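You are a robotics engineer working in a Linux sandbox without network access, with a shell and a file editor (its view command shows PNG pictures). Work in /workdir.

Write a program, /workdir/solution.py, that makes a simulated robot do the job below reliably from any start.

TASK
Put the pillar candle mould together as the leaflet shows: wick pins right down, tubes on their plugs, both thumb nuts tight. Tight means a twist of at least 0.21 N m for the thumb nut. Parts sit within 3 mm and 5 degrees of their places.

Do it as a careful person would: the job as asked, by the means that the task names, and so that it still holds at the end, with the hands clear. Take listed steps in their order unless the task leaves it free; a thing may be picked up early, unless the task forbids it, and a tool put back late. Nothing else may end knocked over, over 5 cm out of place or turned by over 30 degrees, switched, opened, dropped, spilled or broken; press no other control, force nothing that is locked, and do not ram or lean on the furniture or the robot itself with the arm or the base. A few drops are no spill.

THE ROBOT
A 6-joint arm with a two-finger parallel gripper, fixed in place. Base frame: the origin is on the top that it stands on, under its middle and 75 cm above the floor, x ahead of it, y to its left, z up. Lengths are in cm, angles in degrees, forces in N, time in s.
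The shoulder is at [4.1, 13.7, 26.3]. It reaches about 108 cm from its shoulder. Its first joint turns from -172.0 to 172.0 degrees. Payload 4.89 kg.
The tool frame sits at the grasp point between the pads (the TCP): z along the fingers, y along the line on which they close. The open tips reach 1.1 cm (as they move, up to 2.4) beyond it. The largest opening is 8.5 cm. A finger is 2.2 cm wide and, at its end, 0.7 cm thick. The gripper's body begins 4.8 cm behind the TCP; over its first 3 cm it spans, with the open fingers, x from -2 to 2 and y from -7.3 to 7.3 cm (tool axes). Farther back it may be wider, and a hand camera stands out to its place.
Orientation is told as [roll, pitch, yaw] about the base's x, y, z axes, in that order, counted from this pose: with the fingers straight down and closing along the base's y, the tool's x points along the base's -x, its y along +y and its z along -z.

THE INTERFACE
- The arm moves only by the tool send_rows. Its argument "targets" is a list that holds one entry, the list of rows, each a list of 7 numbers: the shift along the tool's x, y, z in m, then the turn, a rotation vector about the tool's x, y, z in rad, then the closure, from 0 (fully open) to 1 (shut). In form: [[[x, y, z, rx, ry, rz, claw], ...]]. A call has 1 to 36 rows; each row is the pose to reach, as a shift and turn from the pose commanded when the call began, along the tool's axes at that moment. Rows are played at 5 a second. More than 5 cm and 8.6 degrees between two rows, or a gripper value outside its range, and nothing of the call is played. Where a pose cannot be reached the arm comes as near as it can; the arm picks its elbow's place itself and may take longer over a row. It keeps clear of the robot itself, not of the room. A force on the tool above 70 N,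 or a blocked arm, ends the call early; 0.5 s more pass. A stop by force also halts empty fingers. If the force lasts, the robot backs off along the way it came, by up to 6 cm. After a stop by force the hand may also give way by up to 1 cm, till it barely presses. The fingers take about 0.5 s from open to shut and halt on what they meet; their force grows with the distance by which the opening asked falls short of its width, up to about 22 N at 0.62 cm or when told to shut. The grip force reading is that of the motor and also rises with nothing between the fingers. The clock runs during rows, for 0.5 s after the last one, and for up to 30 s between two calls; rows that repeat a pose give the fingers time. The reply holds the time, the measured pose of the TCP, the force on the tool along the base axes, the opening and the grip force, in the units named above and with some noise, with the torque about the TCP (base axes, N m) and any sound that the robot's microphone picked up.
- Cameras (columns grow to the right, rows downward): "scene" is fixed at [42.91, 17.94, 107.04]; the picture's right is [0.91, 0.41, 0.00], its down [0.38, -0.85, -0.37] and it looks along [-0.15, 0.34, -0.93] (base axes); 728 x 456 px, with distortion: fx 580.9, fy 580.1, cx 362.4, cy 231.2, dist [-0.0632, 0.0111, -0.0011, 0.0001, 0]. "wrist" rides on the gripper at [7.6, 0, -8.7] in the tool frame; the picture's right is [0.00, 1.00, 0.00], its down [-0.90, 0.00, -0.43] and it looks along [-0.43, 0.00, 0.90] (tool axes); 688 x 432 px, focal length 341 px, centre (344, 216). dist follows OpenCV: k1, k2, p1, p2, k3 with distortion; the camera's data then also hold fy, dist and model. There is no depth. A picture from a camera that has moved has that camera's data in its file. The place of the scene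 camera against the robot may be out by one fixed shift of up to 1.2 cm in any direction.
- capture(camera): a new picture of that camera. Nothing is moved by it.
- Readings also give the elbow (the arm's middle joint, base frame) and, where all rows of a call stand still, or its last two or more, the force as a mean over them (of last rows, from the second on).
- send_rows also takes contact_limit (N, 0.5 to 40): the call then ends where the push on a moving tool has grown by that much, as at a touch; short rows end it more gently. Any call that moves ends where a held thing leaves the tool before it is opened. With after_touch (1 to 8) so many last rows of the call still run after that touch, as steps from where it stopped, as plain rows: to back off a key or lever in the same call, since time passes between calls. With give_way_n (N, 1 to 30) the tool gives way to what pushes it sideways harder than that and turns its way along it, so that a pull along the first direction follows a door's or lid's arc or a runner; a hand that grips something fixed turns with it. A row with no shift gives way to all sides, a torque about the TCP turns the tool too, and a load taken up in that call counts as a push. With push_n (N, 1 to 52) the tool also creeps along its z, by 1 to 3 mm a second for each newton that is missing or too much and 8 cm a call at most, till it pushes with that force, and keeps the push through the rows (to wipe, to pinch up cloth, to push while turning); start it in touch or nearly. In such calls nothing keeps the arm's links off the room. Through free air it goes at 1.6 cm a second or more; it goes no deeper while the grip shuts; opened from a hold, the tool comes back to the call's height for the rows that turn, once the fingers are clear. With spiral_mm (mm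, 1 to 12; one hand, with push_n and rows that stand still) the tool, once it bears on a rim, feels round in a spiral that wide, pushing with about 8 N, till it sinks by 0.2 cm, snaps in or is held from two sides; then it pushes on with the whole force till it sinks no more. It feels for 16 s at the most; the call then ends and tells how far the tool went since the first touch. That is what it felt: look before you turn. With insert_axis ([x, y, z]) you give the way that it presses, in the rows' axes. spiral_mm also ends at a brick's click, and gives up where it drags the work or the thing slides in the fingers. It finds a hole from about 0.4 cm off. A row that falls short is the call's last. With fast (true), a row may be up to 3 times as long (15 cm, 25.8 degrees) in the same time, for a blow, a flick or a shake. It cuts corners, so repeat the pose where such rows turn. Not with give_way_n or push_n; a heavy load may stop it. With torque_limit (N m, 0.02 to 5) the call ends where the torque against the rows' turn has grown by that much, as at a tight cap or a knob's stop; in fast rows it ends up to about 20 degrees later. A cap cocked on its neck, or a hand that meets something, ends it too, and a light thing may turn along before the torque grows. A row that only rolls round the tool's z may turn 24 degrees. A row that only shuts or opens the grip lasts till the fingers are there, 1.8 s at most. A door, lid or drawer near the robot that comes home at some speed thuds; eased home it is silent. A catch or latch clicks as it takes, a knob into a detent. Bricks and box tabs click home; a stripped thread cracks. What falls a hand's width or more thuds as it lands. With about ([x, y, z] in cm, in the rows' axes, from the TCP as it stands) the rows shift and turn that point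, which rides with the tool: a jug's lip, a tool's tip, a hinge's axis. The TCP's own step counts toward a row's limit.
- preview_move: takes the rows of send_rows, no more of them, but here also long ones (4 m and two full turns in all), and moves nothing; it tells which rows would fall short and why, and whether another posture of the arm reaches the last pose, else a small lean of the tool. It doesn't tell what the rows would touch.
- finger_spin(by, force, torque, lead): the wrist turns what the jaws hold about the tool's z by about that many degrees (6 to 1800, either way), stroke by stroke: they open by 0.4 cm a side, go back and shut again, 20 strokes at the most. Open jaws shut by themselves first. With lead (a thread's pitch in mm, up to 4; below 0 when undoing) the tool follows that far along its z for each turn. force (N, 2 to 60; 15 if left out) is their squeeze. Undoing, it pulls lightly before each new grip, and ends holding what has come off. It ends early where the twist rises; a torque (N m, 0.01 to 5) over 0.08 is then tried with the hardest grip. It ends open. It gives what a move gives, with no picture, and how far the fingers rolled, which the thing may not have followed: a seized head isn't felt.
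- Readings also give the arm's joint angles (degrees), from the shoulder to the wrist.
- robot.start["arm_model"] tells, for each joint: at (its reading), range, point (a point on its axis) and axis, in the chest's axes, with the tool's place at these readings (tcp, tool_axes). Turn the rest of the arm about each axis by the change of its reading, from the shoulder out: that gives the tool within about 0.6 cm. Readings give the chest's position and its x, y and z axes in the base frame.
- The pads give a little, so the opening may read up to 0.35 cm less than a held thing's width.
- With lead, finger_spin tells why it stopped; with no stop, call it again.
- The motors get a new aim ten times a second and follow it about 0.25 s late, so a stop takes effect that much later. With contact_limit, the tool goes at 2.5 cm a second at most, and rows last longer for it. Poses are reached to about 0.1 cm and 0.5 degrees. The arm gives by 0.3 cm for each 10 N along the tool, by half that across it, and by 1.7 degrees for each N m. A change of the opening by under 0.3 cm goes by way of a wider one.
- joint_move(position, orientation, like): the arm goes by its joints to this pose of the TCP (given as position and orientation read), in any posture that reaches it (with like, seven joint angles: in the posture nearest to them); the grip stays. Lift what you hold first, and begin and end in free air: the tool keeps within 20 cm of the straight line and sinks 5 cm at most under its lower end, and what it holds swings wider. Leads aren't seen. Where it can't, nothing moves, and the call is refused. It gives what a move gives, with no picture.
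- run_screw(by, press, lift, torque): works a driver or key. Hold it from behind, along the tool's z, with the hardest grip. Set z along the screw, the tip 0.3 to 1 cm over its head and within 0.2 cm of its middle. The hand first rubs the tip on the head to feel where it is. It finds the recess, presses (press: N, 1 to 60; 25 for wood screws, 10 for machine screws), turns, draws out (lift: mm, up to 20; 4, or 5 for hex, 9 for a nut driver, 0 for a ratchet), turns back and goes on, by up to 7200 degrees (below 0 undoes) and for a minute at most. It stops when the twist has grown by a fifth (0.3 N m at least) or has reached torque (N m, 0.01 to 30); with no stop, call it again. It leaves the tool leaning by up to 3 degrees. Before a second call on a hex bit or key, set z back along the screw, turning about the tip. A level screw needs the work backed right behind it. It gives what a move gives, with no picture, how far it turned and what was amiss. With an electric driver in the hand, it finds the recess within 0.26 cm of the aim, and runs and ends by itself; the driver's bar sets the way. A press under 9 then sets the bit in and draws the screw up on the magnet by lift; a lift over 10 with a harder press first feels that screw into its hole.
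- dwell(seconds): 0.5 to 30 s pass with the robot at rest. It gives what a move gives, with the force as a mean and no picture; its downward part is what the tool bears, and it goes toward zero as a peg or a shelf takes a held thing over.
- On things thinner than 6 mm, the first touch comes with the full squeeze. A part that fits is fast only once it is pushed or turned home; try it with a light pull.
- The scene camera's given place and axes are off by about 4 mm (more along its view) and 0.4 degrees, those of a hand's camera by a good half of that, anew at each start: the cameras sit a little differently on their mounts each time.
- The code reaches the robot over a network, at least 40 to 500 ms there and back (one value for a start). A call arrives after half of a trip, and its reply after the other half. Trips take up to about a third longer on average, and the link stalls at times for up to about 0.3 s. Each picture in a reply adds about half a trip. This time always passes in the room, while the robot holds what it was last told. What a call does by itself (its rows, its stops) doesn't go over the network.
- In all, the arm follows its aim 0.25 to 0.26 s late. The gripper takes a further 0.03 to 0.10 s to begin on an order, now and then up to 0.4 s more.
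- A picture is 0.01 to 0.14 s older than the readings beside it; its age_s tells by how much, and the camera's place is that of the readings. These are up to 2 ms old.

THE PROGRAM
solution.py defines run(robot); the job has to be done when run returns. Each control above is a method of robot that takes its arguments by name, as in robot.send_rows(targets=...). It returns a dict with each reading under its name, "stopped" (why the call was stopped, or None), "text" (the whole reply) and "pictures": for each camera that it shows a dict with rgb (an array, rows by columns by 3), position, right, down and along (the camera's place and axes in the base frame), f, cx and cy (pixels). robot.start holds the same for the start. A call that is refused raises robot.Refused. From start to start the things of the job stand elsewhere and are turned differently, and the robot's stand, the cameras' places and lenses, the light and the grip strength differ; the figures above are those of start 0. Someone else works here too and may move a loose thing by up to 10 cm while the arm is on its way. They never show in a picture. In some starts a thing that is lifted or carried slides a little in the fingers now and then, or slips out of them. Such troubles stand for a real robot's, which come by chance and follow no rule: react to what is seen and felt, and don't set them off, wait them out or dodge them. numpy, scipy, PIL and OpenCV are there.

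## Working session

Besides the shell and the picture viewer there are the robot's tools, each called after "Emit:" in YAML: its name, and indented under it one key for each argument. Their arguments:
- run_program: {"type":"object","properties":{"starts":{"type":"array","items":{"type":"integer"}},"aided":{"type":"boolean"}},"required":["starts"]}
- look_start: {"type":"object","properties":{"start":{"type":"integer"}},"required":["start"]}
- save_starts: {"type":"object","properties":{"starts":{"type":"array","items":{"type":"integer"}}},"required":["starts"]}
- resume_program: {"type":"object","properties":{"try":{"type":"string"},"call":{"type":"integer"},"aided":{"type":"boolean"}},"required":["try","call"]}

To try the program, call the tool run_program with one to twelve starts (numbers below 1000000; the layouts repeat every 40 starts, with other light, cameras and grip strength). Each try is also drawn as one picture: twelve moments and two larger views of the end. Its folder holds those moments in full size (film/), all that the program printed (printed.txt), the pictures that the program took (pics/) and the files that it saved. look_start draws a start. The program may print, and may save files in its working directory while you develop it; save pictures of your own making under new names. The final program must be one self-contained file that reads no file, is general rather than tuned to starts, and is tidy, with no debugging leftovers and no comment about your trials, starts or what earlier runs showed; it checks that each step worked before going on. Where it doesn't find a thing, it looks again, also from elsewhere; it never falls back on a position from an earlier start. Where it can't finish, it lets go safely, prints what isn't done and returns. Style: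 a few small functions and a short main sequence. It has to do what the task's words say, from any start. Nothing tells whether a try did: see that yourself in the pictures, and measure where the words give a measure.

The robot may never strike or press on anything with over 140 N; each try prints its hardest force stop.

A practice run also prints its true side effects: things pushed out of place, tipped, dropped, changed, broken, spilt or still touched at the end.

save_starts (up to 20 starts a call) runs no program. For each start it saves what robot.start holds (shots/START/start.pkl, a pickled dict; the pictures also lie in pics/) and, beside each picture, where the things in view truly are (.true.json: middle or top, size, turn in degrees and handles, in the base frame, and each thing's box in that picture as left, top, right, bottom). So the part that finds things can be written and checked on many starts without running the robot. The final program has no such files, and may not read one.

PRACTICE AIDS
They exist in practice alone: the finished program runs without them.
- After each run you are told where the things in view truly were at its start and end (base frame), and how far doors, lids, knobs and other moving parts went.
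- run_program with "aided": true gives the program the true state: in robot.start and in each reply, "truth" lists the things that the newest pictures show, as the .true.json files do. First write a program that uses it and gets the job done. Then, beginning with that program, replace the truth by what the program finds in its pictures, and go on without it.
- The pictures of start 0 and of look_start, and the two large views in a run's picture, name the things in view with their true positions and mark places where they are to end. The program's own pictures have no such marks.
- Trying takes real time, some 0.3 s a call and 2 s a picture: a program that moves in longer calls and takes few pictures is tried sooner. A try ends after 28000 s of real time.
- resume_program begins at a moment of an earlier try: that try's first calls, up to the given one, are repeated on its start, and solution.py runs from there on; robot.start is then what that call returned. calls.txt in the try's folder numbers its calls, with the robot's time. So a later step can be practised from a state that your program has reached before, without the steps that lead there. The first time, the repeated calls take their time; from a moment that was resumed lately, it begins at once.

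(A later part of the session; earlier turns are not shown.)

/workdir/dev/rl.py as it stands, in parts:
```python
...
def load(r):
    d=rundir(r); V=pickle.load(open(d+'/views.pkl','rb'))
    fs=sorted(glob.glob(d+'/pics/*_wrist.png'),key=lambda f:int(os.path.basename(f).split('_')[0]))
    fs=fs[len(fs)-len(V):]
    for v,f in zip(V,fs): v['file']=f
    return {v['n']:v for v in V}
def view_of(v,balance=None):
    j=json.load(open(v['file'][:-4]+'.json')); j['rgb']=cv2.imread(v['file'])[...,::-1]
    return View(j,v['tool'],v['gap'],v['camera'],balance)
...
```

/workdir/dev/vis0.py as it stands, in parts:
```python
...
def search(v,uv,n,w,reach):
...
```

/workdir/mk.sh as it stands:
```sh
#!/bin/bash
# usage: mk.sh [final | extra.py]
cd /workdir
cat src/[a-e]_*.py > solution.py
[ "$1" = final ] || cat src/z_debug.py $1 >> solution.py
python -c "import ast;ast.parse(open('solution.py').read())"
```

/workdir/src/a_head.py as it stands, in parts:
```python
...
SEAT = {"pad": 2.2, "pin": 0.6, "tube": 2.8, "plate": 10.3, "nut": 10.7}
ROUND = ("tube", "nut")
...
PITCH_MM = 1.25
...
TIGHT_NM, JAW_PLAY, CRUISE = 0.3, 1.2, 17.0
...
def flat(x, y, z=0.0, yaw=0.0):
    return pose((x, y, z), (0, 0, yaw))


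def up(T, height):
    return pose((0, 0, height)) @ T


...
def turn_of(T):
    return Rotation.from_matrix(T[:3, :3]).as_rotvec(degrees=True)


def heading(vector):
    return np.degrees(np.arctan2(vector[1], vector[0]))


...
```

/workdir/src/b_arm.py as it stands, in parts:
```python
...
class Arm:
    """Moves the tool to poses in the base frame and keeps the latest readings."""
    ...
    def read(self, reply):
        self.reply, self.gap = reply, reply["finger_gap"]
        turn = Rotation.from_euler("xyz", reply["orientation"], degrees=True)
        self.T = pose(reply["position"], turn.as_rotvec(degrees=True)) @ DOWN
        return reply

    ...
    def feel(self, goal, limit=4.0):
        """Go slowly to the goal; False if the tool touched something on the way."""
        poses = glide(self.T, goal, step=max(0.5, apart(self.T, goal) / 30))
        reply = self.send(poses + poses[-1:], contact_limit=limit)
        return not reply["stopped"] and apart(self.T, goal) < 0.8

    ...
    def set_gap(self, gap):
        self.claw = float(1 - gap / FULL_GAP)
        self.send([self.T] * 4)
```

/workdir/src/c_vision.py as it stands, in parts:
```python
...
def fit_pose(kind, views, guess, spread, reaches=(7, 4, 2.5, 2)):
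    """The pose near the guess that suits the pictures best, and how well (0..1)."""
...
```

Emit:
run_program:
  starts: [6,12,19,20,0,3,17,36]
  aided: true

```text
start 6: the program ran to its end; ended at 386 s after 202 calls; force stops 0; side effects: pm nut0 is still touched; picture: runs/015_start6/film.png
truly, at the start (base frame, cm): red sealing pad middle [28.1, -28.8, 1.9], turned 1.0 degrees; blue pouring plate middle [39.7, -13.7, 1.5], turned 177.0 degrees; wick pin middle [28.6, -87.5, 6.1], turned -75.0 degrees; mould tube middle [21.1, -71.5, 3.8], turned -124.0 degrees; wick pin middle [33.5, -86.2, 6.1], turned -75.0 degrees; mould tube middle [29.5, -68.5, 3.8], turned 36.0 degrees; wick pin middle [38.3, -84.8, 6.1], turned -75.0 degrees; mould tube middle [36.3, -76.9, 3.8], turned 10.0 degrees; thumb nut middle [41.2, -40.5, 0.9], turned -21.0 degrees; thumb nut middle [40.1, -62.7, 0.9], turned -7.0 degrees; mould base middle [27.8, -49.6, 6.2], turned -90.0 degrees
truly, at the end (base frame, cm): red sealing pad middle [27.9, -49.6, 2.9], turned -90.0 degrees; blue pouring plate middle [27.9, -49.7, 11.0], turned 90.0 degrees; wick pin middle [27.9, -43.5, 6.1], turned -22.0 degrees; mould tube middle [27.8, -49.6, 6.6], turned -124.0 degrees; wick pin middle [27.7, -49.4, 6.1], turned -47.0 degrees; mould tube middle [28.0, -43.4, 6.6], turned 50.0 degrees; mould tube middle [27.8, -55.7, 6.6], turned 10.0 degrees; thumb nut middle [27.9, -39.4, 12.4], turned 37.0 degrees; thumb nut middle [40.1, -62.7, 0.9], turned -7.0 degrees; mould base middle [27.8, -49.6, 6.2], turned -90.0 degrees; plate rest middle [28.0, -24.2, 0.6], turned -88.0 degrees; leaflet middle [56.2, -49.8, 13.3], turned -91.0 degrees
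!! TROUBLE in pick the nut is not in the fingers
!! ENDED stop

start 12: the program ran to its end; ended at 351 s after 179 calls; force stops 0; side effects: pm nut0 is still touched; picture: runs/015_start12/film.png
truly, at the start (base frame, cm): red sealing pad middle [5.7, 34.5, 1.9], turned 139.0 degrees; blue pouring plate middle [-13.0, 25.2, 0.7], turned -1.0 degrees; wick pin middle [39.0, 80.8, 6.1], turned 31.0 degrees; mould tube middle [47.1, 52.4, 3.8], turned -48.0 degrees; wick pin middle [36.4, 85.1, 6.1], turned 31.0 degrees; mould tube middle [34.9, 74.6, 3.8], turned 77.0 degrees; wick pin middle [33.9, 89.4, 6.1], turned 31.0 degrees; mould tube middle [35.4, 62.6, 3.8], turned 22.0 degrees; thumb nut middle [12.6, 58.2, 0.9], turned -152.0 degrees; thumb nut middle [18.3, 66.1, 0.9], turned -1.0 degrees; leaflet middle [-2.5, 72.3, 13.3], turned 44.0 degrees; mould base middle [19.0, 51.2, 6.2], turned 45.0 degrees; plate rest middle [2.6, 31.0, 0.6], turned 49.0 degrees
truly, at the end (base frame, cm): red sealing pad middle [18.9, 51.3, 2.9], turned 45.0 degrees; blue pouring plate middle [19.0, 51.3, 11.0], turned 45.0 degrees; wick pin middle [14.5, 46.7, 6.1], turned -15.0 degrees; mould tube middle [19.0, 51.3, 6.6], turned -49.0 degrees; wick pin middle [18.9, 51.2, 6.1], turned -1.0 degrees; mould tube middle [23.4, 55.6, 6.6], turned 77.0 degrees; wick pin middle [23.3, 55.6, 6.1], turned 30.0 degrees; mould tube middle [14.6, 46.9, 6.6], turned 22.0 degrees; thumb nut middle [11.7, 44.0, 12.4], turned -93.0 degrees; thumb nut middle [18.3, 66.1, 0.9], turned -1.0 degrees; mould base middle [18.9, 51.2, 6.2], turned 45.0 degrees; plate rest middle [2.7, 31.1, 0.6], turned 49.0 degrees; leaflet middle [-2.5, 72.3, 13.3], turned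 44.0 degrees
!! ENDED stop

start 19: the program ran to its end; ended at 369 s after 184 calls; force stops 0; side effects: pm nut1 is still touched; picture: runs/015_start19/film.png
truly, at the start (base frame, cm): red sealing pad middle [11.4, -46.4, 0.7], turned 112.0 degrees; blue pouring plate middle [40.2, -7.4, 1.8], turned -141.0 degrees; wick pin middle [28.0, -75.9, 6.1], turned -108.0 degrees; mould tube middle [17.0, -65.5, 3.8], turned -122.0 degrees; wick pin middle [32.7, -77.5, 6.1], turned -108.0 degrees; mould tube middle [27.3, -60.0, 3.8], turned -23.0 degrees; wick pin middle [37.5, -79.0, 6.1], turned -108.0 degrees; mould tube middle [46.7, -66.8, 3.8], turned 79.0 degrees; thumb nut middle [41.3, -42.4, 0.9], turned -120.0 degrees; thumb nut middle [36.3, -36.2, 0.9], turned -179.0 degrees; leaflet middle [58.2, -39.6, 13.3], turned -90.0 degrees; plate rest middle [30.8, -14.3, 0.6], turned -90.0 degrees; mould base middle [27.8, -39.6, 6.2], turned -90.0 degrees
truly, at the end (base frame, cm): red sealing pad middle [27.9, -39.6, 2.9], turned 90.0 degrees; blue pouring plate middle [27.8, -39.7, 11.0], turned -90.0 degrees; mould tube middle [27.8, -39.6, 6.6], turned -122.0 degrees; wick pin middle [27.8, -39.6, 6.1], turned -150.0 degrees; mould tube middle [27.9, -33.4, 6.6], turned -22.0 degrees; wick pin middle [27.8, -33.4, 6.1], turned -150.0 degrees; mould tube middle [27.8, -45.8, 6.6], turned 78.0 degrees; thumb nut middle [41.3, -42.4, 0.9], turned -120.0 degrees; thumb nut middle [27.8, -29.4, 12.4], turned -115.0 degrees; mould base middle [27.8, -39.6, 6.2], turned -90.0 degrees; plate rest middle [30.8, -14.4, 0.6], turned -90.0 degrees; leaflet middle [58.2, -39.6, 13.3], turned -90.0 degrees
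!! TROUBLE in pick the pad is not in the fingers
!! ENDED stop

start 20: the program ran to its end; ended at 373 s after 203 calls; force stops 0; side effects: pm tube1 is still touched; picture: runs/015_start20/film.png
truly, at the start (base frame, cm): red sealing pad middle [41.0, 5.3, 1.9], turned -124.0 degrees; blue pouring plate middle [20.6, 13.6, 0.7], turned 2.0 degrees; wick pin middle [73.5, -41.5, 6.1], turned -35.0 degrees; mould tube middle [52.6, -29.9, 3.8], turned 113.0 degrees; wick pin middle [76.4, -37.5, 6.1], turned -35.0 degrees; mould tube middle [68.7, -30.9, 3.8], turned 104.0 degrees; wick pin middle [79.3, -33.4, 6.1], turned -35.0 degrees; mould tube middle [82.3, -20.9, 3.8], turned 158.0 degrees; thumb nut middle [57.3, -6.5, 0.9], turned -77.0 degrees; thumb nut middle [74.2, -24.1, 0.9], turned 126.0 degrees; mould base middle [51.2, -11.9, 6.2], turned -45.0 degrees; pin block middle [76.4, -37.3, 1.3], turned -36.0 degrees
truly, at the end (base frame, cm): red sealing pad middle [51.2, -11.8, 2.9], turned 135.0 degrees; blue pouring plate middle [20.6, 13.6, 0.7], turned 2.0 degrees; wick pin middle [46.8, -7.5, 6.1], turned 34.0 degrees; mould tube middle [46.8, -7.4, 6.6], turned 114.0 degrees; wick pin middle [51.2, -11.8, 6.1], turned 15.0 degrees; mould tube middle [51.2, -11.6, 6.9], turned 104.0 degrees; wick pin middle [55.6, -16.2, 6.1], turned -30.0 degrees; mould tube middle [82.3, -20.9, 3.8], turned 158.0 degrees; thumb nut middle [57.3, -6.5, 0.9], turned -77.0 degrees; thumb nut middle [74.2, -24.1, 0.9], turned 126.0 degrees; mould base middle [51.2, -11.9, 6.2], turned -45.0 degrees; plate rest middle [35.4, 8.1, 0.6], turned -45.0 degrees; leaflet middle [72.6, 9.1, 13.3], turned -46.0 degrees; pin block middle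 [76.4, -37.5, 1.3], turned -35.0 degrees
!! ENDED the tube does not go down

start 0: the program ran to its end; ended at 196 s after 85 calls; force stops 0; side effects: none; picture: runs/015_start0/film.png
truly, at the start (base frame, cm): red sealing pad middle [2.0, 36.5, 1.9], turned 134.0 degrees; blue pouring plate middle [-15.5, 32.3, 1.7], turned -10.0 degrees; wick pin middle [47.5, 68.8, 6.1], turned 43.0 degrees; mould tube middle [45.8, 60.5, 3.8], turned 116.0 degrees; wick pin middle [44.1, 72.4, 6.1], turned 43.0 degrees; mould tube middle [32.7, 50.8, 3.8], turned 124.0 degrees; wick pin middle [40.7, 76.1, 6.1], turned 43.0 degrees; mould tube middle [33.7, 80.6, 3.8], turned 75.0 degrees; thumb nut middle [10.8, 59.1, 0.9], turned 108.0 degrees; thumb nut middle [17.3, 65.6, 0.9], turned -169.0 degrees
truly, at the end (base frame, cm): red sealing pad middle [19.0, 51.2, 2.9], turned 45.0 degrees; blue pouring plate middle [-15.5, 32.3, 1.7], turned -10.0 degrees; mould tube middle [45.8, 60.5, 3.8], turned 116.0 degrees; wick pin middle [19.0, 51.0, 6.1], turned -15.0 degrees; mould tube middle [32.7, 50.8, 3.8], turned 124.0 degrees; wick pin middle [29.6, 63.2, 1.7], turned 90.0 degrees; mould tube middle [33.7, 80.6, 3.8], turned 75.0 degrees; thumb nut middle [10.8, 59.1, 0.9], turned 108.0 degrees; thumb nut middle [17.3, 65.6, 0.9], turned -169.0 degrees; mould base middle [19.0, 51.2, 6.2], turned 45.0 degrees; pin block middle [44.0, 72.4, 1.3], turned 43.0 degrees; leaflet middle [-1.9, 69.4, 13.3], turned 48.0 degrees; plate rest middle [-1.3, 33.3, 0.6], turned 44.0 degrees; ivory pillar candle middle [16.1, 96.4, 3.4], turned 45.0 degrees
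!! ENDED the arm did not get there (stopped in row 15: the held thing left the tool; the commanded pose is now the measured one)

start 3: the program ran to its end; ended at 458 s after 201 calls; force stops 1, the hardest at 70 N; side effects: pm nut0 is still touched; picture: runs/015_start3/film.png
truly, at the start (base frame, cm): red sealing pad middle [39.8, -31.9, 1.5], turned 95.0 degrees; blue pouring plate middle [25.3, -4.2, 0.7], turned -72.0 degrees; wick pin middle [21.2, -76.8, 6.1], turned -89.0 degrees; mould tube middle [24.5, -65.8, 3.8], turned -26.0 degrees; wick pin middle [26.2, -76.7, 6.1], turned -89.0 degrees; mould tube middle [32.3, -62.1, 3.8], turned -61.0 degrees; wick pin middle [31.2, -76.6, 6.1], turned -89.0 degrees; mould tube middle [43.4, -74.2, 3.8], turned 173.0 degrees; thumb nut middle [40.7, -51.4, 0.9], turned 52.0 degrees; thumb nut middle [40.8, -62.4, 0.9], turned 91.0 degrees; leaflet middle [55.5, -48.6, 13.3], turned -90.0 degrees; plate rest middle [31.4, -18.7, 0.6], turned -85.0 degrees
truly, at the end (base frame, cm): red sealing pad middle [27.8, -44.5, 2.9], turned 90.0 degrees; blue pouring plate middle [27.7, -44.4, 11.0], turned -90.0 degrees; wick pin middle [27.9, -38.5, 6.1], turned -30.0 degrees; mould tube middle [27.8, -44.6, 6.6], turned -27.0 degrees; wick pin middle [27.8, -44.8, 6.1], turned -30.0 degrees; mould tube middle [27.8, -38.4, 6.6], turned -61.0 degrees; mould tube middle [27.8, -50.7, 6.6], turned 173.0 degrees; thumb nut middle [27.8, -34.3, 12.4], turned 52.0 degrees; thumb nut middle [40.8, -62.4, 0.9], turned 91.0 degrees; mould base middle [27.8, -44.5, 6.2], turned -90.0 degrees; plate rest middle [31.3, -18.7, 0.6], turned -85.0 degrees; leaflet middle [55.5, -48.6, 13.3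], turned -90.0 degrees; pin block middle [26.3, -76.8, 1.3], turned -88.0 degrees
!! ENDED stop

start 17: the program ran to its end; ended at 345 s after 177 calls; force stops 0; side effects: pm nut0 is still touched; picture: runs/015_start17/film.png
truly, at the start (base frame, cm): red sealing pad middle [25.2, -27.8, 1.9], turned 26.0 degrees; blue pouring plate middle [40.0, -9.8, 0.7], turned 144.0 degrees; wick pin middle [25.7, -86.9, 6.1], turned -52.0 degrees; mould tube middle [11.7, -74.2, 3.8], turned -124.0 degrees; wick pin middle [29.6, -83.8, 6.1], turned -52.0 degrees; mould tube middle [29.4, -69.8, 3.8], turned 129.0 degrees; wick pin middle [33.6, -80.7, 6.1], turned -52.0 degrees; mould tube middle [51.3, -77.3, 3.8], turned 57.0 degrees; thumb nut middle [40.9, -59.6, 0.9], turned 81.0 degrees; thumb nut middle [43.6, -73.7, 0.9], turned 169.0 degrees; mould base middle [27.8, -49.6, 6.2], turned -90.0 degrees; plate rest middle [21.4, -23.1, 0.6], turned -73.0 degrees
truly, at the end (base frame, cm): red sealing pad middle [27.9, -49.6, 2.9], turned -90.0 degrees; blue pouring plate middle [27.8, -49.6, 11.0], turned 90.0 degrees; wick pin middle [27.9, -43.6, 6.1], turned -30.0 degrees; mould tube middle [27.9, -49.6, 6.6], turned -125.0 degrees; wick pin middle [28.0, -49.5, 6.1], turned -30.0 degrees; mould tube middle [27.8, -43.4, 6.6], turned 144.0 degrees; mould tube middle [27.8, -55.7, 6.6], turned 57.0 degrees; thumb nut middle [27.8, -39.4, 12.4], turned 81.0 degrees; thumb nut middle [43.6, -73.7, 0.9], turned 169.0 degrees; mould base middle [27.8, -49.6, 6.2], turned -90.0 degrees; plate rest middle [21.4, -23.1, 0.6], turned -73.0 degrees; leaflet middle [58.0, -48.3, 13.3], turned -91.0 degrees
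!! ENDED stop

start 36: the program ran to its end; ended at 1 s after 1 calls; force stops 0; side effects: none; picture: runs/015_start36/film.png
truly, at the start (base frame, cm): red sealing pad middle [40.3, -39.6, 1.4], turned 110.0 degrees; blue pouring plate middle [20.9, -13.4, 1.6], turned -82.0 degrees; wick pin middle [18.9, -89.1, 6.1], turned -60.0 degrees; mould tube middle [-1.9, -64.4, 3.8], turned -17.0 degrees; wick pin middle [23.2, -86.6, 6.1], turned -60.0 degrees; mould tube middle [20.5, -71.1, 3.8], turned -88.0 degrees; wick pin middle [27.5, -84.1, 6.1], turned -60.0 degrees; mould tube middle [40.3, -74.1, 3.8], turned -118.0 degrees; thumb nut middle [38.5, -62.0, 0.9], turned 18.0 degrees; thumb nut middle [33.4, -68.0, 0.9], turned 147.0 degrees
truly, at the end (base frame, cm): red sealing pad middle [40.3, -39.6, 1.4], turned 110.0 degrees; blue pouring plate middle [20.9, -13.4, 1.6], turned -82.0 degrees; wick pin middle [18.9, -89.1, 6.1], turned -60.0 degrees; mould tube middle [-1.9, -64.4, 3.8], turned -17.0 degrees; wick pin middle [23.2, -86.6, 6.1], turned -60.0 degrees; mould tube middle [20.5, -71.1, 3.8], turned -88.0 degrees; wick pin middle [27.5, -84.1, 6.1], turned -60.0 degrees; mould tube middle [40.3, -74.1, 3.8], turned -118.0 degrees; thumb nut middle [38.5, -62.0, 0.9], turned 18.0 degrees; thumb nut middle [33.4, -68.0, 0.9], turned 147.0 degrees
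!! ENDED the arm did not get there (out of reach)
```

```bash
cd /workdir; ./sm 015
```

```text
== 015_start0

 pad [-2.09 -0.02 -1.46][-0.04 -0.11 -0.48] #25 * left 0.58 
 pin [ 0.07 0. -9.8 ][ 0. -0.3 0. ] #51 * left -0.01 
 pin [ 0.06 0. -9.77][ 0. -0.3 0. ] #68 * left 0.02 * SLID pin [-0.04 -0.01 -2.86] t2 #84 follow !! ENDED the arm did not get there (stopped in row 15: the held thing left the tool)
== 015_start12

 pad [-0.01 -0.04 -1.52][-0.34 -0.13 -0.06] #24 * left 0.52 
 pin [ 0.02 0. -10.01][ 0. -0. 0.] #47 * left 0.00 
 pin [-1.15 0. -9.88][0. 6.9 0. ] #64 * left 0.01 
 pin [-2.28 0. -9.6 ][ 0. 14.1 0. ] #82 * left 0.01 
 tube [-0.04 -0.04 -6.94][ 0. 0.16 -0. ] #101 * left 0.03 
 tube [-0.08 -0.03 -6.85][ 0. 0.26 -0. ] #119 * left 0.06 
 tube [ 0.01 -0.03 -6.99][ 0. -0.12 0. ] #141 * left 0.06 
 plate [-0.03 -0.07 -2.09][-2.77 -0.14 -0.08] #159 * left 0.16 
 nut [ 0.04 -0.03 -2.73][ 0. 0.11 -0. ] #177 * left 0.82 !! ENDED stop
== 015_start17

 pad [-0.04 -0.03 -1.46][-0.01 -0.39 0.34] #25 * left 0.57 
 pin [ 0.04 0. -9.91][ 0. -0.5 0. ] #47 * left -0.02 
 pin [ 0.1 0. -9.9][ 0. -0.1 0. ] #64 * left -0.02 
 pin [-0.03 0. -9.79][ 0. -0. 0.] #84 * left 0.00 
 tube [ 0.11 -0.03 -6.94][ 0. -0.17 0. ] #101 * left 0.05 
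 tube [ 0.04 -0.02 -7.09][ 0. 0.07 -0. ] #119 * left 0.05 
 tube [ 0.05 -0.03 -7.15][ 0. 0.07 -0. ] #136 * left -0.02 
 plate [ 0. -0.06 -2.24][-2.41 0.53 0.12] #153 * left 0.08 
 nut [ 0.01 -0.02 -2.86][ 0. 0.01 -0. ] #174 * left 0.84 !! ENDED stop
== 015_start19
!! TROUBLE in pick the pad is not in the fingers 
 pad [-2.04 -0.04 -2.22][-0.44 0.1 -0.07] #33 * left 0.44 
 pin [ 0.02 0. -9.78][0. 0. 0.] #52 * left -0.03 
 pin [-0.03 0. -9.88][ 0. -0.1 0. ] #73 * left 0.00 
 pin [-0.05 0. -9.81][ 0. -0. 0.] #92 * left -0.02 
 tube [-0. -0.04 -7.01][ 0. 0.09 -0. ] #112 * left 0.04 
 tube [ 0.09 -0.03 -7.05][ 0. -0.07 0. ] #129 * left 0.01 
 tube [ 0.02 -0.04 -7. ][ 0. 0.05 -0. ] #147 * left -0.05 
 plate [ 0.02 -0.05 -1.69][-0.74 -0.63 -0. ] #163 * left 0.04 
 nut [ 0.01 -0.02 -2.89][ 0. -0. 0.] #182 * left 0.88 !! ENDED stop
== 015_start20

 pad [-0.05 -0.01 -1.53][ 0.3 -0.2 0.1] #25 * left 0.54 
 pin [-0.03 0. -9.75][0. 0. 0.] #51 * left -0.04 
 pin [-0.04 0. -9.86][0. 0.1 0. ] #71 * left 0.00 
 pin [ 0.01 0. -9.77][0. 0.3 0. ] #90 * left 0.00 
 tube [-0.03 -0.01 -6.82][ 0. 0.14 -0. ] #113 * left 0.11 * SLID tube [-0.04 0.01 -2.43] t1 #131 follow 
 tube [ 0. 0. -6.99][ 0. -0.1 0. ] #132 * left 2.35 
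 tube [ 0. 0. -6.99][ 0. -0.1 0. ] #136 * left 2.39 
 tube [ 0. 0. -6.99][ 0. -0.1 0. ] #141 * left 2.37 
 tube [ 0. 0. -6.99][ 0. -0.1 0. ] #148 * left 2.38 
 tube [ 0. 0. -6.99][ 0. -0.1 0. ] #154 * left 2.37 
 tube [ 0. 0. -6.99][ 0. -0.1 0. ] #160 * left 2.40 
 tube [ 0. 0. -6.99][ 0. -0.1 0. ] #170 * left 2.36 
 tube [ 0. 0. -6.99][ 0. -0.1 0. ] #177 * left 2.35 
 tube [ 0. 0. -6.99][ 0. -0.1 0. ] #182 * left 2.71 
 tube [ 0. 0. -6.99][ 0. -0.1 0. ] #189 * left 2.35 
 tube [ 0. 0. -6.99][ 0. -0.1 0. ] #194 * left 2.30 
 tube [ 0. 0. -6.99][ 0. -0.1 0. ] #199 * left 2.31 !! ENDED the tube does not go down
== 015_start3

 pad [-0. -0.02 -1.43][-0.97 -0.28 0.24] #25 * left 0.64 
 pin [ 0.03 0. -9.77][ 0. -0.1 0. ] #51 * left -0.02 
 pin [-0.05 0. -9.78][0. 0.2 0. ] #68 * left 0.01 
 pin [ 0.02 0. -9.86][ 0. -0.2 0. ] #85 * left -0.01 
 tube [ 0.01 -0.01 -6.88][ 0. -0.02 0. ] #106 * left 0.03 
 tube [ 0.02 -0.01 -6.99][ 0. 0.02 -0. ] #124 * left 0.03 
 tube [ 0.02 0. -6.94][ 0. -0. 0.] #142 * left -0.02 
 plate [-1.98 -0.02 -3.3 ][ -0.46 -21.05 -0.11] #167 * left 0.44 
 plate [-1.94 -0.02 -3.24][ -0.88 -20.76 -0.22] #176 * left 0.04 
 nut [ 0. -0.02 -2.83][ 0. -0.2 0. ] #199 * left 0.75 !! ENDED stop
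== 015_start36
!! ENDED the arm did not get there (out of reach)
== 015_start6

 pad [ 2.05 -0.04 -1.48][-0. -0.51 0.5 ] #26 * left 0.55 
 pin [-1.11 0. -9.82][0. 6.9 0. ] #50 * left -0.01 
 pin [-1.07 0. -9.67][0. 6.9 0. ] #69 * left 0.03 
 pin [-1.11 0. -9.72][0. 7. 0.] #86 * left -0.00 
 tube [-0.08 -0.05 -6.92][ 0. 0.14 -0. ] #105 * left 0.12 
 tube [ 0.02 -0.05 -6.77][ 0. 0.09 -0. ] #125 * left 0.07 
 tube [ 0.05 -0.05 -6.94][ 0. 0.06 -0. ] #142 * left -0.02 
 plate [ 0.04 -0.08 -2.19][-0.6 -0.16 -0.15] #160 * left 0.06 !! TROUBLE in pick the nut is not in the fingers 
 nut [-0.08 -0.06 -2.66][ 0. -0. 0.] #192 * left 1.76 
 nut [-0.05 -0.06 -2.69][ 0. -0. 0.] #200 * left 0.87 !! ENDED stop
```

```bash
cd /workdir && ./lg 015_start0 82 86 200; echo; ./lg 015_start6 178 184 200;  echo; ./lg 015_start19 21 27 200; echo; grep -B4 -A6 "stopped in row.*limit" runs/015_start3/log.txt | cut -c1-220;  ./lg 015_start36 1 2 600
```

```text
  #82 settle<pick 189.0 [40.53, 76.11, 10.38] [0.1, 0.1, 43.1] F [0.5, 0.3, -0.1] Tq [0.01, 0.04, 0.01] gap 1.6
  #83 set_gap<pick 190.7 [40.53, 76.11, 10.39] [0.1, 0.1, 43.1] F [-0.1, 0.0, 0.4] Tq [0.01, -0.01, 0.01] gap 0.4 mF[0.19, -0.1, -0.09]
    TRUE pin [40.6, 76.2, 6.1] y 43.0 t 1 [0.6, 11.6]
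  #84 follow<pick 192.2 [40.66, 76.15, 13.35] [0.1, 0.1, 43.1] F [-0.3, -0.6, 0.4] Tq [-0.02, -0.01, -0.04] gap 0.4 mF[0.13, -0.06, 0.13]
    TRUE pin [40.7, 76.2, 6.2] y 56.0 t 2 [0.7, 11.7]
* SLID pin [-0.04 -0.01 -2.86] t2 #84 follow
* picked pin [ 0.06  0.   -9.79][ 0.  -0.1  0. ] #84
  #85 follow<travel 195.9 [25.69, 58.48, 25.61] [0.0, -0.3, 44.1] F [-0.3, 0.5, 1.2] Tq [0.02, -0.03, -0.01] gap 0.01 heard: thud stopped in row 15: the held thing left the tool
    TRUE pin [29.6, 63.2, 1.7] y 90.0 t 73 [-0.1, 3.5]
    TRUE block [44.0, 72.4, 1.3] y 43.0 t 0 [0.0, 2.6]
!! ENDED the arm did not get there (stopped in row 15: the held thing left the tool)

  #178 follow<release 350.7 [41.23, -40.1, 20.13] [0.2, 0.3, -89.9] F [0.1, 0.8, -0.2] Tq [0.0, 0.0, 0.01] gap 4.19 mF[-0.16, -0.2, 0.35]
   grasp nut (41.19 -40.48 -0.00 y0.0 t0.0) in part (0.00 0.00 2.79 y-90.0 t0.0) room 14.2 clear 3.60
  #180 follow<pick 353.4 [41.12, -40.76, 10.21] [0.2, -0.2, -90.4] F [-0.4, 0.6, -0.4] Tq [0.02, -0.02, 0.02] gap 8.54 mF[0.09, -0.12, -0.4]
   saw nut(37.26 -48.63 -0.00 y0.0 t0.0)
   grasp nut (37.26 -48.63 -0.00 y0.0 t0.0) in part (0.00 0.00 2.79 y-150.0 t0.0) room 12.8 clear 2.12
  #183 follow<pick 358.1 [37.14, -48.81, 10.27] [-0.2, -0.1, -150.0] F [-0.7, -0.3, 0.2] Tq [-0.02, 0.0, 0.0] gap 8.54 mF[0.16, -0.36, -0.51]

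  #21 set_gap<pick 50.5 [12.29, -48.47, 3.0] [0.1, 0.0, -67.8] F [5.7, -0.3, 17.8] Tq [-0.02, 0.0, -0.2] gap 2.03 mF[2.88, 0.56, 14.09]
    TRUE pad [11.4, -46.2, 0.6] y 114.0 t 0 [0.0, 1.3]
!! TROUBLE in pick the pad is not in the fingers
  #22 set_gap<release 52.8 [12.28, -48.47, 2.93] [0.1, 0.0, -67.8] F [0.5, 0.6, 0.7] Tq [-0.01, -0.03, 0.0] gap 6.62 mF[0.06, 0.01, 0.25]
    TRUE pad [11.0, -45.9, 0.7] y 113.0 t 0 [0.0, 1.3]
  #23 follow<release 55.1 [12.08, -48.33, 19.41] [0.3, 0.4, -67.8] F [0.5, 0.3, 0.3] Tq [0.0, 0.03, -0.02] gap 6.62 mF[0.08, 0.14, 0.53]
   grasp pad (11.37 -46.41 0.08 y112.2 t0.4) in part (-2.00 0.00 2.03 y180.0 t0.0) room 0.8 clear 5.69
  #25 follow<pick 58.1 [12.06, -48.3, 9.59] [0.3, 0.4, -67.8] F [-0.1, -0.5, 0.6] Tq [-0.01, 0.01, 0.01] gap 8.54 mF[-0.1, -0.31, -0.32]
   saw pad(11.02 -45.89 0.09 y113.2 t0.4)

  #160 settle<pick<fit_part 376.8 [26.29, -6.76, 2.73] [-0.3, 20.9, -72.0] F [-0.3, 0.1, -0.6] Tq [0.0, 0.0, -0.01] gap 6.61 out of reach, approached as far as the arm can: row 1 (row 1: the arm would meet the robot's bo
  #161 settle<pick<fit_part 378.0 [26.29, -6.76, 2.73] [-0.3, 20.9, -72.0] F [0.3, 0.1, -0.6] Tq [-0.01, -0.02, -0.02] gap 6.61 out of reach, approached as far as the arm can: row 1 (row 1: the arm would meet the robot's
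  #162 settle<pick<fit_part 379.2 [26.29, -6.76, 2.73] [-0.3, 20.9, -72.0] F [-0.6, 0.2, -0.7] Tq [-0.03, 0.03, -0.01] gap 6.61 out of reach, approached as far as the arm can: row 1 (row 1: the arm would meet the robot's
  #163 settle<pick<fit_part 380.6 [26.18, -6.93, 2.29] [-0.3, 20.9, -72.0] F [0.4, 0.2, 0.4] Tq [-0.01, 0.03, 0.01] gap 6.61
  #164 set_gap<pick<fit_part 382.7 [26.21, -6.99, 2.32] [-0.2, 21.3, -72.0] F [0.4, -0.7, -0.5] Tq [0.0, 0.03, 0.01] gap 5.41 mF[-0.04, -0.44, 4.22] stops so far: 1, the hardest at 70 N stopped in row 4: the force on the
  #165 follow<pick<fit_part 384.4 [26.12, -7.02, 5.34] [-0.3, 21.3, -72.0] F [0.2, 1.0, 0.6] Tq [-0.02, 0.0, 0.02] gap 5.41 mF[-0.05, 0.14, -0.58] stops so far: 1, the hardest at 70 N
    TRUE plate [25.2, -4.2, 3.7] y -72.0 t 0 [3.0, 4.3]
* picked plate [-1.98  0.   -3.18][  0.   -21.16   0.  ] #165
  #166 follow<travel<insert 389.8 [27.87, -47.59, 16.93] [0.0, 21.3, -89.9] F [0.1, -0.7, -0.9] Tq [-0.03, 0.0, -0.01] gap 5.41 mF[0.18, -0.03, -0.86] stops so far: 1, the hardest at 70 N
    TRUE plate [27.9, -44.6, 15.3] y -90.0 t 0 [14.6, 16.0]
  #167 look<see_in_hand<insert taken
  #1 follow<travel<find_base 0.8 [-17.79, -74.92, 28.1] [-0.1, 0.0, 0.0] F [0.2, 0.3, 0.5] Tq [0.03, -0.01, -0.02] gap 8.51 out of reach, approached as far as the arm can: row 1 (row 1: the arm would meet the robot's body; short by 1.3 cm and 0.0 degrees)
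    TRUE pad [40.3, -39.6, 1.4] y 110.0 t 4 [0.0, 2.9]
    TRUE plate [20.9, -13.4, 1.6] y -82.0 t 12 [0.0, 3.2]
    TRUE pin [18.9, -89.1, 6.1] y -60.0 t 1 [0.6, 11.6]
    TRUE tube [-1.9, -64.4, 3.8] y -17.0 t 0 [0.0, 7.5]
    TRUE pin [23.2, -86.6, 6.1] y -60.0 t 1 [0.6, 11.6]
    TRUE tube [20.5, -71.1, 3.8] y -88.0 t 0 [0.0, 7.5]
    TRUE pin [27.5, -84.1, 6.1] y -60.0 t 1 [0.6, 11.6]
    TRUE tube [40.3, -74.1, 3.8] y -118.0 t 0 [0.0, 7.5]
    TRUE nut [38.5, -62.0, 0.9] y 18.0 t 0 [0.0, 1.7]
    TRUE nut [33.4, -68.0, 0.9] y 147.0 t 0 [0.0, 1.7]
!! ENDED the arm did not get there (out of reach)
```

```bash
cd /workdir && ./lg 015_start6 170 177 200; echo; ./lg 015_start19 17 21 300; echo; ./lg 015_start20 129 133 200; grep "TRUE base" runs/015_start12/log.txt; python - <<'E'
import pickle,numpy as np,re,glob
# things that jump without being held
for f in sorted(glob.glob('/workdir/runs/01[1-5]*/log.txt')):
    L=open(f).read().split('\n'); last=''; seen={}
    for l in L:
        if l.startswith('  #'): last=l
        m=re.match(r'\s+TRUE (\w+) (\[[^]]*\])',l)
        if m:
            k=m[1]; c=np.array(eval(m[2])); n=int(last.split()[0][1:])
            if k in seen and n>14 and min(np.linalg.norm(c-o) for o in seen[k])>1 and not re.search('insert|lower_on',last) and not re.search(r'gap (5.[34]\d?|0.[34]\d?|4.[01]\d?|2.\d+|3.0\d?) ',last): print(f.split('/')[3],k,c,last[:100])
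            seen.setdefault(k,[]).append(c)
E
```

```text
   grasp nut (41.16 -40.47 -0.00 y0.0 t0.0) in part (0.00 0.00 2.79 y-90.0 t0.0) room 14.1 clear 3.63
  #171 follow<pick 341.3 [41.15, -40.49, 10.33] [0.2, -0.2, -89.9] F [-0.3, 0.5, 1.0] Tq [0.03, 0.0, 0.0] gap 8.54 mF[0.06, -0.23, -0.01]
   saw nut(41.19 -40.48 -0.00 y0.0 t0.0)
   grasp nut (41.19 -40.48 -0.00 y0.0 t0.0) in part (0.00 0.00 2.79 y-90.0 t0.0) room 14.2 clear 3.60
  #174 follow<pick 343.3 [41.45, -40.81, 5.1] [-0.3, -0.2, -89.9] F [0.4, -0.2, -0.2] Tq [-0.03, 0.01, 0.0] gap 4.19 mF[-0.08, -0.23, -0.38]
    TRUE nut [37.3, -48.7, 0.9] y -22.0 t 0 [0.0, 1.7]
  #175 feel<pick 345.3 [41.17, -40.51, 2.95] [0.2, 0.3, -89.9] F [0.3, -0.2, 0.6] Tq [0.02, 0.0, 0.0] gap 4.19
  #176 set_gap<pick 346.9 [41.17, -40.51, 2.95] [0.2, 0.3, -89.9] F [-0.3, 0.7, 0.1] Tq [0.0, 0.0, 0.0] gap 0.0 mF[0.1, 0.01, 0.12]
!! TROUBLE in pick the nut is not in the fingers
  #177 set_gap<release 348.5 [41.17, -40.51, 2.95] [0.2, 0.3, -89.9] F [0.2, 0.2, -1.2] Tq [-0.01, 0.01, 0.01] gap 4.19 mF[-0.04, -0.16, -0.29]

   saw pad(11.37 -46.41 0.08 y112.2 t0.4)
   grasp pad (11.37 -46.41 0.08 y112.2 t0.4) in part (-2.00 0.00 2.03 y180.0 t0.0) room 0.8 clear 5.69
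  #19 follow<pick 46.6 [12.03, -48.22, 4.2] [0.0, 0.4, -68.2] F [1.3, -0.5, 0.1] Tq [0.0, 0.0, 0.0] gap 6.62 mF[-0.1, -0.16, -0.34]
  #20 feel<pick 48.5 [12.13, -48.28, 2.26] [0.5, 0.3, -67.7] F [-0.4, 0.5, 0.9] Tq [0.03, 0.0, 0.0] gap 6.62
  #21 set_gap<pick 50.5 [12.29, -48.47, 3.0] [0.1, 0.0, -67.8] F [5.7, -0.3, 17.8] Tq [-0.02, 0.0, -0.2] gap 2.03 mF[2.88, 0.56, 14.09]

  #129 set_gap<pick 249.6 [68.71, -30.99, 6.99] [0.0, 0.1, -45.0] F [0.7, -0.3, 0.6] Tq [-0.01, 0.01, 0.02] gap 4.15 mF[0.22, -0.01, 0.17]
    TRUE tube [68.7, -31.0, 3.8] y 104.0 t 0 [0.0, 7.5]
  #130 follow<pick 251.0 [68.72, -30.98, 9.94] [0.0, 0.1, -45.0] F [-1.1, 0.2, -0.1] Tq [-0.02, 0.03, -0.02] gap 4.15 mF[-0.3, -0.01, -0.6]
    TRUE tube [68.7, -31.0, 6.7] y 104.0 t 0 [3.0, 10.5]
* picked tube [ 0.    0.   -6.99][ 0.  -0.1  0. ] #130
  #131 follow<travel 255.1 [50.93, -11.83, 22.02] [0.0, 0.1, -45.0] F [-0.2, -0.4, -1.1] Tq [-0.02, -0.01, 0.0] gap 4.15 mF[-0.03, -0.11, -0.83]
    TRUE tube [50.9, -11.8, 16.4] y 104.0 t 1 [12.6, 20.2]
* SLID tube [-0.04  0.01 -2.43] t1 #131 follow
* inhand tube [ 0.    0.   -6.99][ 0.  -0.1  0. ] #132
  #133 feel 260.3 [51.26, -11.87, 12.14] [0.0, 0.1, -44.5] F [-0.1, 0.1, 1.2] Tq [0.03, 0.04, 0.01] gap 4.15 stopped in row 23 TOUCH
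    TRUE base [19.0, 51.2, 6.2] y 45.0 t 0 [0.0, 12.4]
    TRUE base [18.9, 51.2, 6.2] y 45.0 t 0 [0.0, 12.4]
015_start19 tube [ 20.2 -56.7   3.8]   #101 follow<pick<fit_part 220.8 [27.27, -60.0, 14.48] [-0.4, -0.1, -75.2] F [0.7, -0.3, -0.1] Tq [
015_start19 tube [ 18.4 -55.8   3.8]   #102 look<find_again<pick taken
```

```bash
cd /workdir && cat > dev/x_spin.py <<'E'
def _dev(robot):
    arm = Arm(robot); arm.claw = 1.0
    arm.set_gap(4.2)
    arm.feel(up(arm.T, 0.6))
    for i in range(4):
        r = arm.read(robot.finger_spin(by=1800, force=15, torque=TIGHT_NM, lead=PITCH_MM))
        print({k: v for k, v in r.items() if k not in _SKIP + ('truth', 'pictures', 'text')})
        if r['stopped']: break
    robot.capture(camera='wrist')
E
./mk.sh dev/x_spin.py
```

```text
(no output)
```

Emit:
resume_program:
  try: "015_start17"
  call: 177
  aided: true

```text
start 17: the program ran to its end; ended at 542 s after 6 calls; force stops 0; side effects: none; picture: runs/016_start17/film.png
truly, at the start (base frame, cm): red sealing pad middle [25.2, -27.8, 1.9], turned 26.0 degrees; blue pouring plate middle [40.0, -9.8, 0.7], turned 144.0 degrees; wick pin middle [25.7, -86.9, 6.1], turned -52.0 degrees; mould tube middle [11.7, -74.2, 3.8], turned -124.0 degrees; wick pin middle [29.6, -83.8, 6.1], turned -52.0 degrees; mould tube middle [29.4, -69.8, 3.8], turned 129.0 degrees; wick pin middle [33.6, -80.7, 6.1], turned -52.0 degrees; mould tube middle [51.3, -77.3, 3.8], turned 57.0 degrees; thumb nut middle [40.9, -59.6, 0.9], turned 81.0 degrees; thumb nut middle [43.6, -73.7, 0.9], turned 169.0 degrees; mould base middle [27.8, -49.6, 6.2], turned -90.0 degrees; plate rest middle [21.4, -23.1, 0.6], turned -73.0 degrees
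truly, at the end (base frame, cm): red sealing pad middle [27.8, -49.5, 2.9], turned -90.0 degrees; blue pouring plate middle [25.9, -49.1, 12.2], turned 80.0 degrees; wick pin middle [27.8, -43.5, 6.1], turned -30.0 degrees; mould tube middle [27.8, -49.5, 6.6], turned -124.0 degrees; mould tube middle [27.7, -43.3, 6.6], turned 144.0 degrees; mould tube middle [27.8, -55.6, 6.6], turned 57.0 degrees; thumb nut middle [27.8, -39.3, 11.5], turned -116.0 degrees; thumb nut middle [43.6, -73.7, 0.9], turned 169.0 degrees; mould base middle [27.8, -49.5, 6.2], turned -90.0 degrees; plate rest middle [21.4, -23.1, 0.6], turned -73.0 degrees; leaflet middle [58.0, -48.3, 13.3], turned -91.0 degrees
{'stopped': None, 'mean force': [0.12, -0.05, -0.25], 'fingers rolled': 1040.0, 'strokes': 7}
{'stopped': None, 'mean force': [-0.03, 0.14, 0.04], 'fingers rolled': 1080.0, 'strokes': 7}
{'stopped': 'the twist at the wrist rose to the torque asked for', 'mean force': [0.07, 0.1, -0.01], 'fingers rolled': 557.0, 'strokes': 8}
```

```bash
cd /workdir && cut -c1-500 runs/016*/log.txt | grep -v "TRUE \(pin\|tube\|rest\)"
```

```text
  #1 set_gap<_dev<run 347.1 [27.81, -39.32, 14.42] [0.3, -0.2, -89.7] F [-0.7, 0.2, -0.3] Tq [0.0, -0.03, 0.04] gap 4.25 mF[0.01, 0.11, -0.2]
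    TRUE pad [27.9, -49.6, 2.9] y -90.0 t 0 [2.2, 3.5]
    TRUE plate [27.8, -49.6, 11.0] y 90.0 t 0 [10.3, 11.6]
    TRUE nut [27.8, -39.4, 12.4] y 81.0 t 0 [11.5, 13.2]
    TRUE nut [43.6, -73.7, 0.9] y 169.0 t 0 [0.0, 1.7]
    TRUE base [27.8, -49.6, 6.2] y -90.0 t 0 [0.0, 12.4]
  #2 feel<_dev<run 348.3 [27.79, -39.23, 14.79] [0.3, -0.2, -89.7] F [-0.4, -0.4, 0.8] Tq [-0.01, -0.02, -0.02] gap 4.25
  #3 _dev<run<<module> 407.6 [27.83, -39.33, 14.57] [0.5, -0.4, 130.3] F [-0.4, 0.1, -0.2] Tq [0.0, 0.0, 0.03] gap 4.4 mF[0.12, -0.05, -0.25] fingers rolled: 1040.0 strokes: 7
    TRUE nut [27.8, -39.4, 12.0] y 118.0 t 0 [11.2, 12.9]
  #4 _dev<run<<module> 477.8 [27.75, -39.28, 14.08] [0.1, -0.3, 130.0] F [-0.9, 0.1, -0.6] Tq [0.0, -0.02, 0.0] gap 4.4 mF[-0.03, 0.14, 0.04] fingers rolled: 1080.0 strokes: 7
    TRUE pad [27.8, -49.6, 2.9] y -90.0 t 0 [2.2, 3.5]
    TRUE plate [27.8, -49.5, 11.0] y 90.0 t 0 [10.3, 11.6]
    TRUE nut [27.8, -39.3, 11.7] y 108.0 t 0 [10.8, 12.5]
    TRUE base [27.8, -49.5, 6.2] y -90.0 t 0 [0.0, 12.4]
  #5 _dev<run<<module> 542.4 [27.79, -39.32, 13.93] [-0.6, 0.3, -67.4] F [-0.7, 1.1, -0.3] Tq [-0.03, 0.01, 0.0] gap 4.16 mF[0.07, 0.1, -0.01] fingers rolled: 557.0 strokes: 8 stopped: the twist at the wrist rose to the torque asked for
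    TRUE pad [27.8, -49.5, 2.9] y -90.0 t 0 [2.2, 3.5]
    TRUE plate [25.9, -49.1, 12.2] y 80.0 t 9 [9.6, 14.9]
    TRUE nut [27.8, -39.3, 11.5] y -116.0 t 0 [10.6, 12.3]
  #6 _dev<run<<module> taken
```

View /workdir/runs/016_start17/film.png

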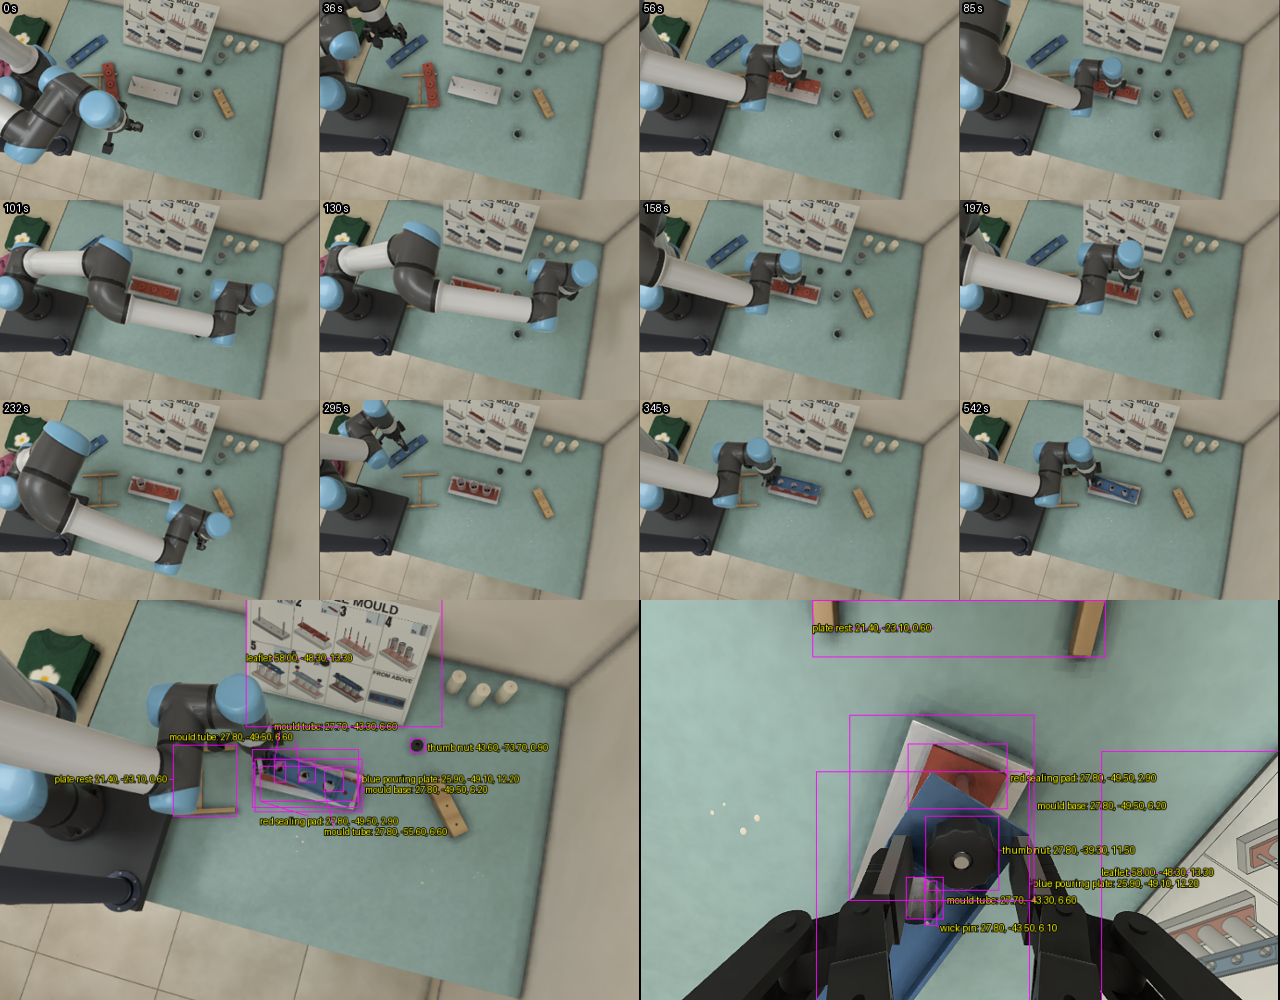

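```bash
cd /workdir && cat > dev/t2.py <<'E'
exec(open('/workdir/dev/rl.py').read().split("if __name__")[0])
for r in sys.argv[1:]:
    V=load(r); print(r)
    for n,d in V.items():
        if d['by'] in('see_in_hand','fit_part'):
            v=view_of(d); k=d['loc']['kind']
            B,m=fit_pose('base',[v],d['base'],(.1,.1,0,0,0,.5),(3,2,1.5)); D=inv(d['base'])@B
            s=f" {n} {d['by'][:3]} {k} base {D[:2,3]} {heading(D[:,0]):.2f} m{m:.2f}"
            if d['by']=='fit_part' and k!='pin':
                S=d['base']@flat(d['loc']['x'],0,SEAT[k])
                T,m=fit_pose(k,[v],S,(.2,.2,.01,0,0,0) if k in ROUND else (.1,.1,.3,1,1,.5),(4,2.5,2)); D=inv(S)@T
                s+=f"   part {D[:3,3]} {turn_of(D)} m{m:.2f}"
            print(s)
E
python dev/t2.py 015_start12 015_start3 015_start19
```

```text
015_start12
 24 see pad base [-0.   -0.08] -0.18 m0.04
 37 fit pad base [-0.02  0.  ] -0.02 m0.95   part [0.04 0.05 0.03] [ 0.22 -0.14 -0.1 ] m0.94
 47 see pin base [-0.03 -0.  ] 0.05 m0.98
 54 fit pin base [-0.02 -0.  ] 0.02 m0.99
 64 see pin base [-0.08  0.01] 0.03 m0.98
 70 fit pin base [-0.15 -0.03] 0.06 m0.98
 82 see pin base [-0.04  0.04] 0.03 m0.98
 90 fit pin base [-0.07 -0.01] 0.10 m0.97
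 101 see tube base [-0.05 -0.01] -0.04 m0.56
 108 fit tube base [-0.02 -0.01] 0.08 m0.99   part [ 0.01 -0.04  0.  ] [ 0. -0. -0.] m0.90
 119 see tube base [-0.16  0.01] 0.04 m0.71
 131 fit tube base [-0.01 -0.  ] 0.04 m0.93   part [ 0.1  -0.06  0.  ] [ 0. -0. -0.] m0.82
 141 see tube base [-0.04  0.01] -0.02 m0.83
 148 fit tube base [-0.01  0.03] -0.02 m1.00   part [ 0.02 -0.01  0.  ] [ 0. -0. -0.] m0.78
 159 see plate base [0. 0.] -0.00 m0.00
 166 fit plate base [-0.01  0.  ] 0.02 m0.46   part [0.1  0.02 0.03] [ 0.16 -0.59 -0.01] m0.88
 177 see nut base [-0.01 -0.03] -0.01 m0.71
015_start3
 25 see pad base [-0.   -0.01] -0.73 m0.07
 40 fit pad base [0.02 0.01] -0.02 m0.98   part [-0.08  0.01 -0.03] [ 0.2  -0.16 -0.13] m0.82
 51 see pin base [-0.01  0.04] -0.03 m0.98
 57 fit pin base [-0.    0.02] -0.00 m0.96
 68 see pin base [0.13 0.02] 0.02 m0.99
 75 fit pin base [0.03 0.02] 0.02 m0.97
 85 see pin base [-0.03  0.06] 0.02 m0.98
 95 fit pin base [-0.02  0.03] 0.02 m0.97
 106 see tube base [-0.    0.01] 0.03 m0.60
 114 fit tube base [-0.05 -0.  ] 0.03 m0.99   part [ 0.03  0.01 -0.  ] [0. 0. 0.] m0.75
 124 see tube base [-0.    0.01] 0.04 m0.71
 131 fit tube base [-0.    0.02] -0.03 m0.94   part [ 0.05  0.03 -0.  ] [0. 0. 0.] m0.75
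 142 see tube base [-0.04  0.01] 0.04 m0.82
 149 fit tube base [-0.01  0.03] 0.04 m1.00   part [-0.05  0.   -0.  ] [-0.  0.  0.] m0.75
 167 see plate base [-0. -0.] 0.04 m0.10
 176 see plate base [0.01 0.02] 0.04 m0.04
 188 fit plate base [0.01 0.01] 0.02 m0.77   part [-0.08 -0.09  0.05] [ 0.05 -0.25  0.06] m0.79
 199 see nut base [-0.06  0.  ] 0.01 m0.69
015_start19
 33 see pad base [-0.    0.18] 0.57 m0.04
 41 fit pad base [-0.04 -0.02] 0.01 m0.98   part [0.02 0.05 0.09] [0.33 0.02 0.04] m0.95
 52 see pin base [-0.04 -0.  ] 0.07 m0.98
 62 fit pin base [-0.03  0.  ] 0.07 m0.99
 73 see pin base [-0.12 -0.  ] 0.07 m1.00
 81 fit pin base [-0.18  0.  ] 0.06 m0.99
 92 see pin base [-0.01  0.06] 0.07 m0.98
 99 fit pin base [0.01 0.03] 0.05 m0.97
 112 see tube base [-0.02 -0.04] -0.00 m0.57
 119 fit tube base [-0.01 -0.01] 0.00 m0.99   part [-0.01  0.1   0.  ] [-0. -0. -0.] m0.93
 129 see tube base [ 0.06 -0.  ] 0.00 m0.72
 136 fit tube base [ 0.04 -0.03] -0.00 m0.96   part [ 0.03 -0.02  0.  ] [ 0. -0. -0.] m0.82
 147 see tube base [-0.03  0.05] -0.02 m0.82
 153 fit tube base [0.01 0.03] -0.05 m1.00   part [0.02 0.02 0.  ] [ 0. -0. -0.] m0.80
 163 see plate base [-0.32 -0.  ] 0.00 m0.04
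 172 fit plate base [-0.04  0.03] 0.02 m0.85   part [0.09 0.03 0.02] [ 0.27 -0.51  0.07] m0.87
 182 see nut base [-0.02 -0.  ] 0.04 m0.78
```

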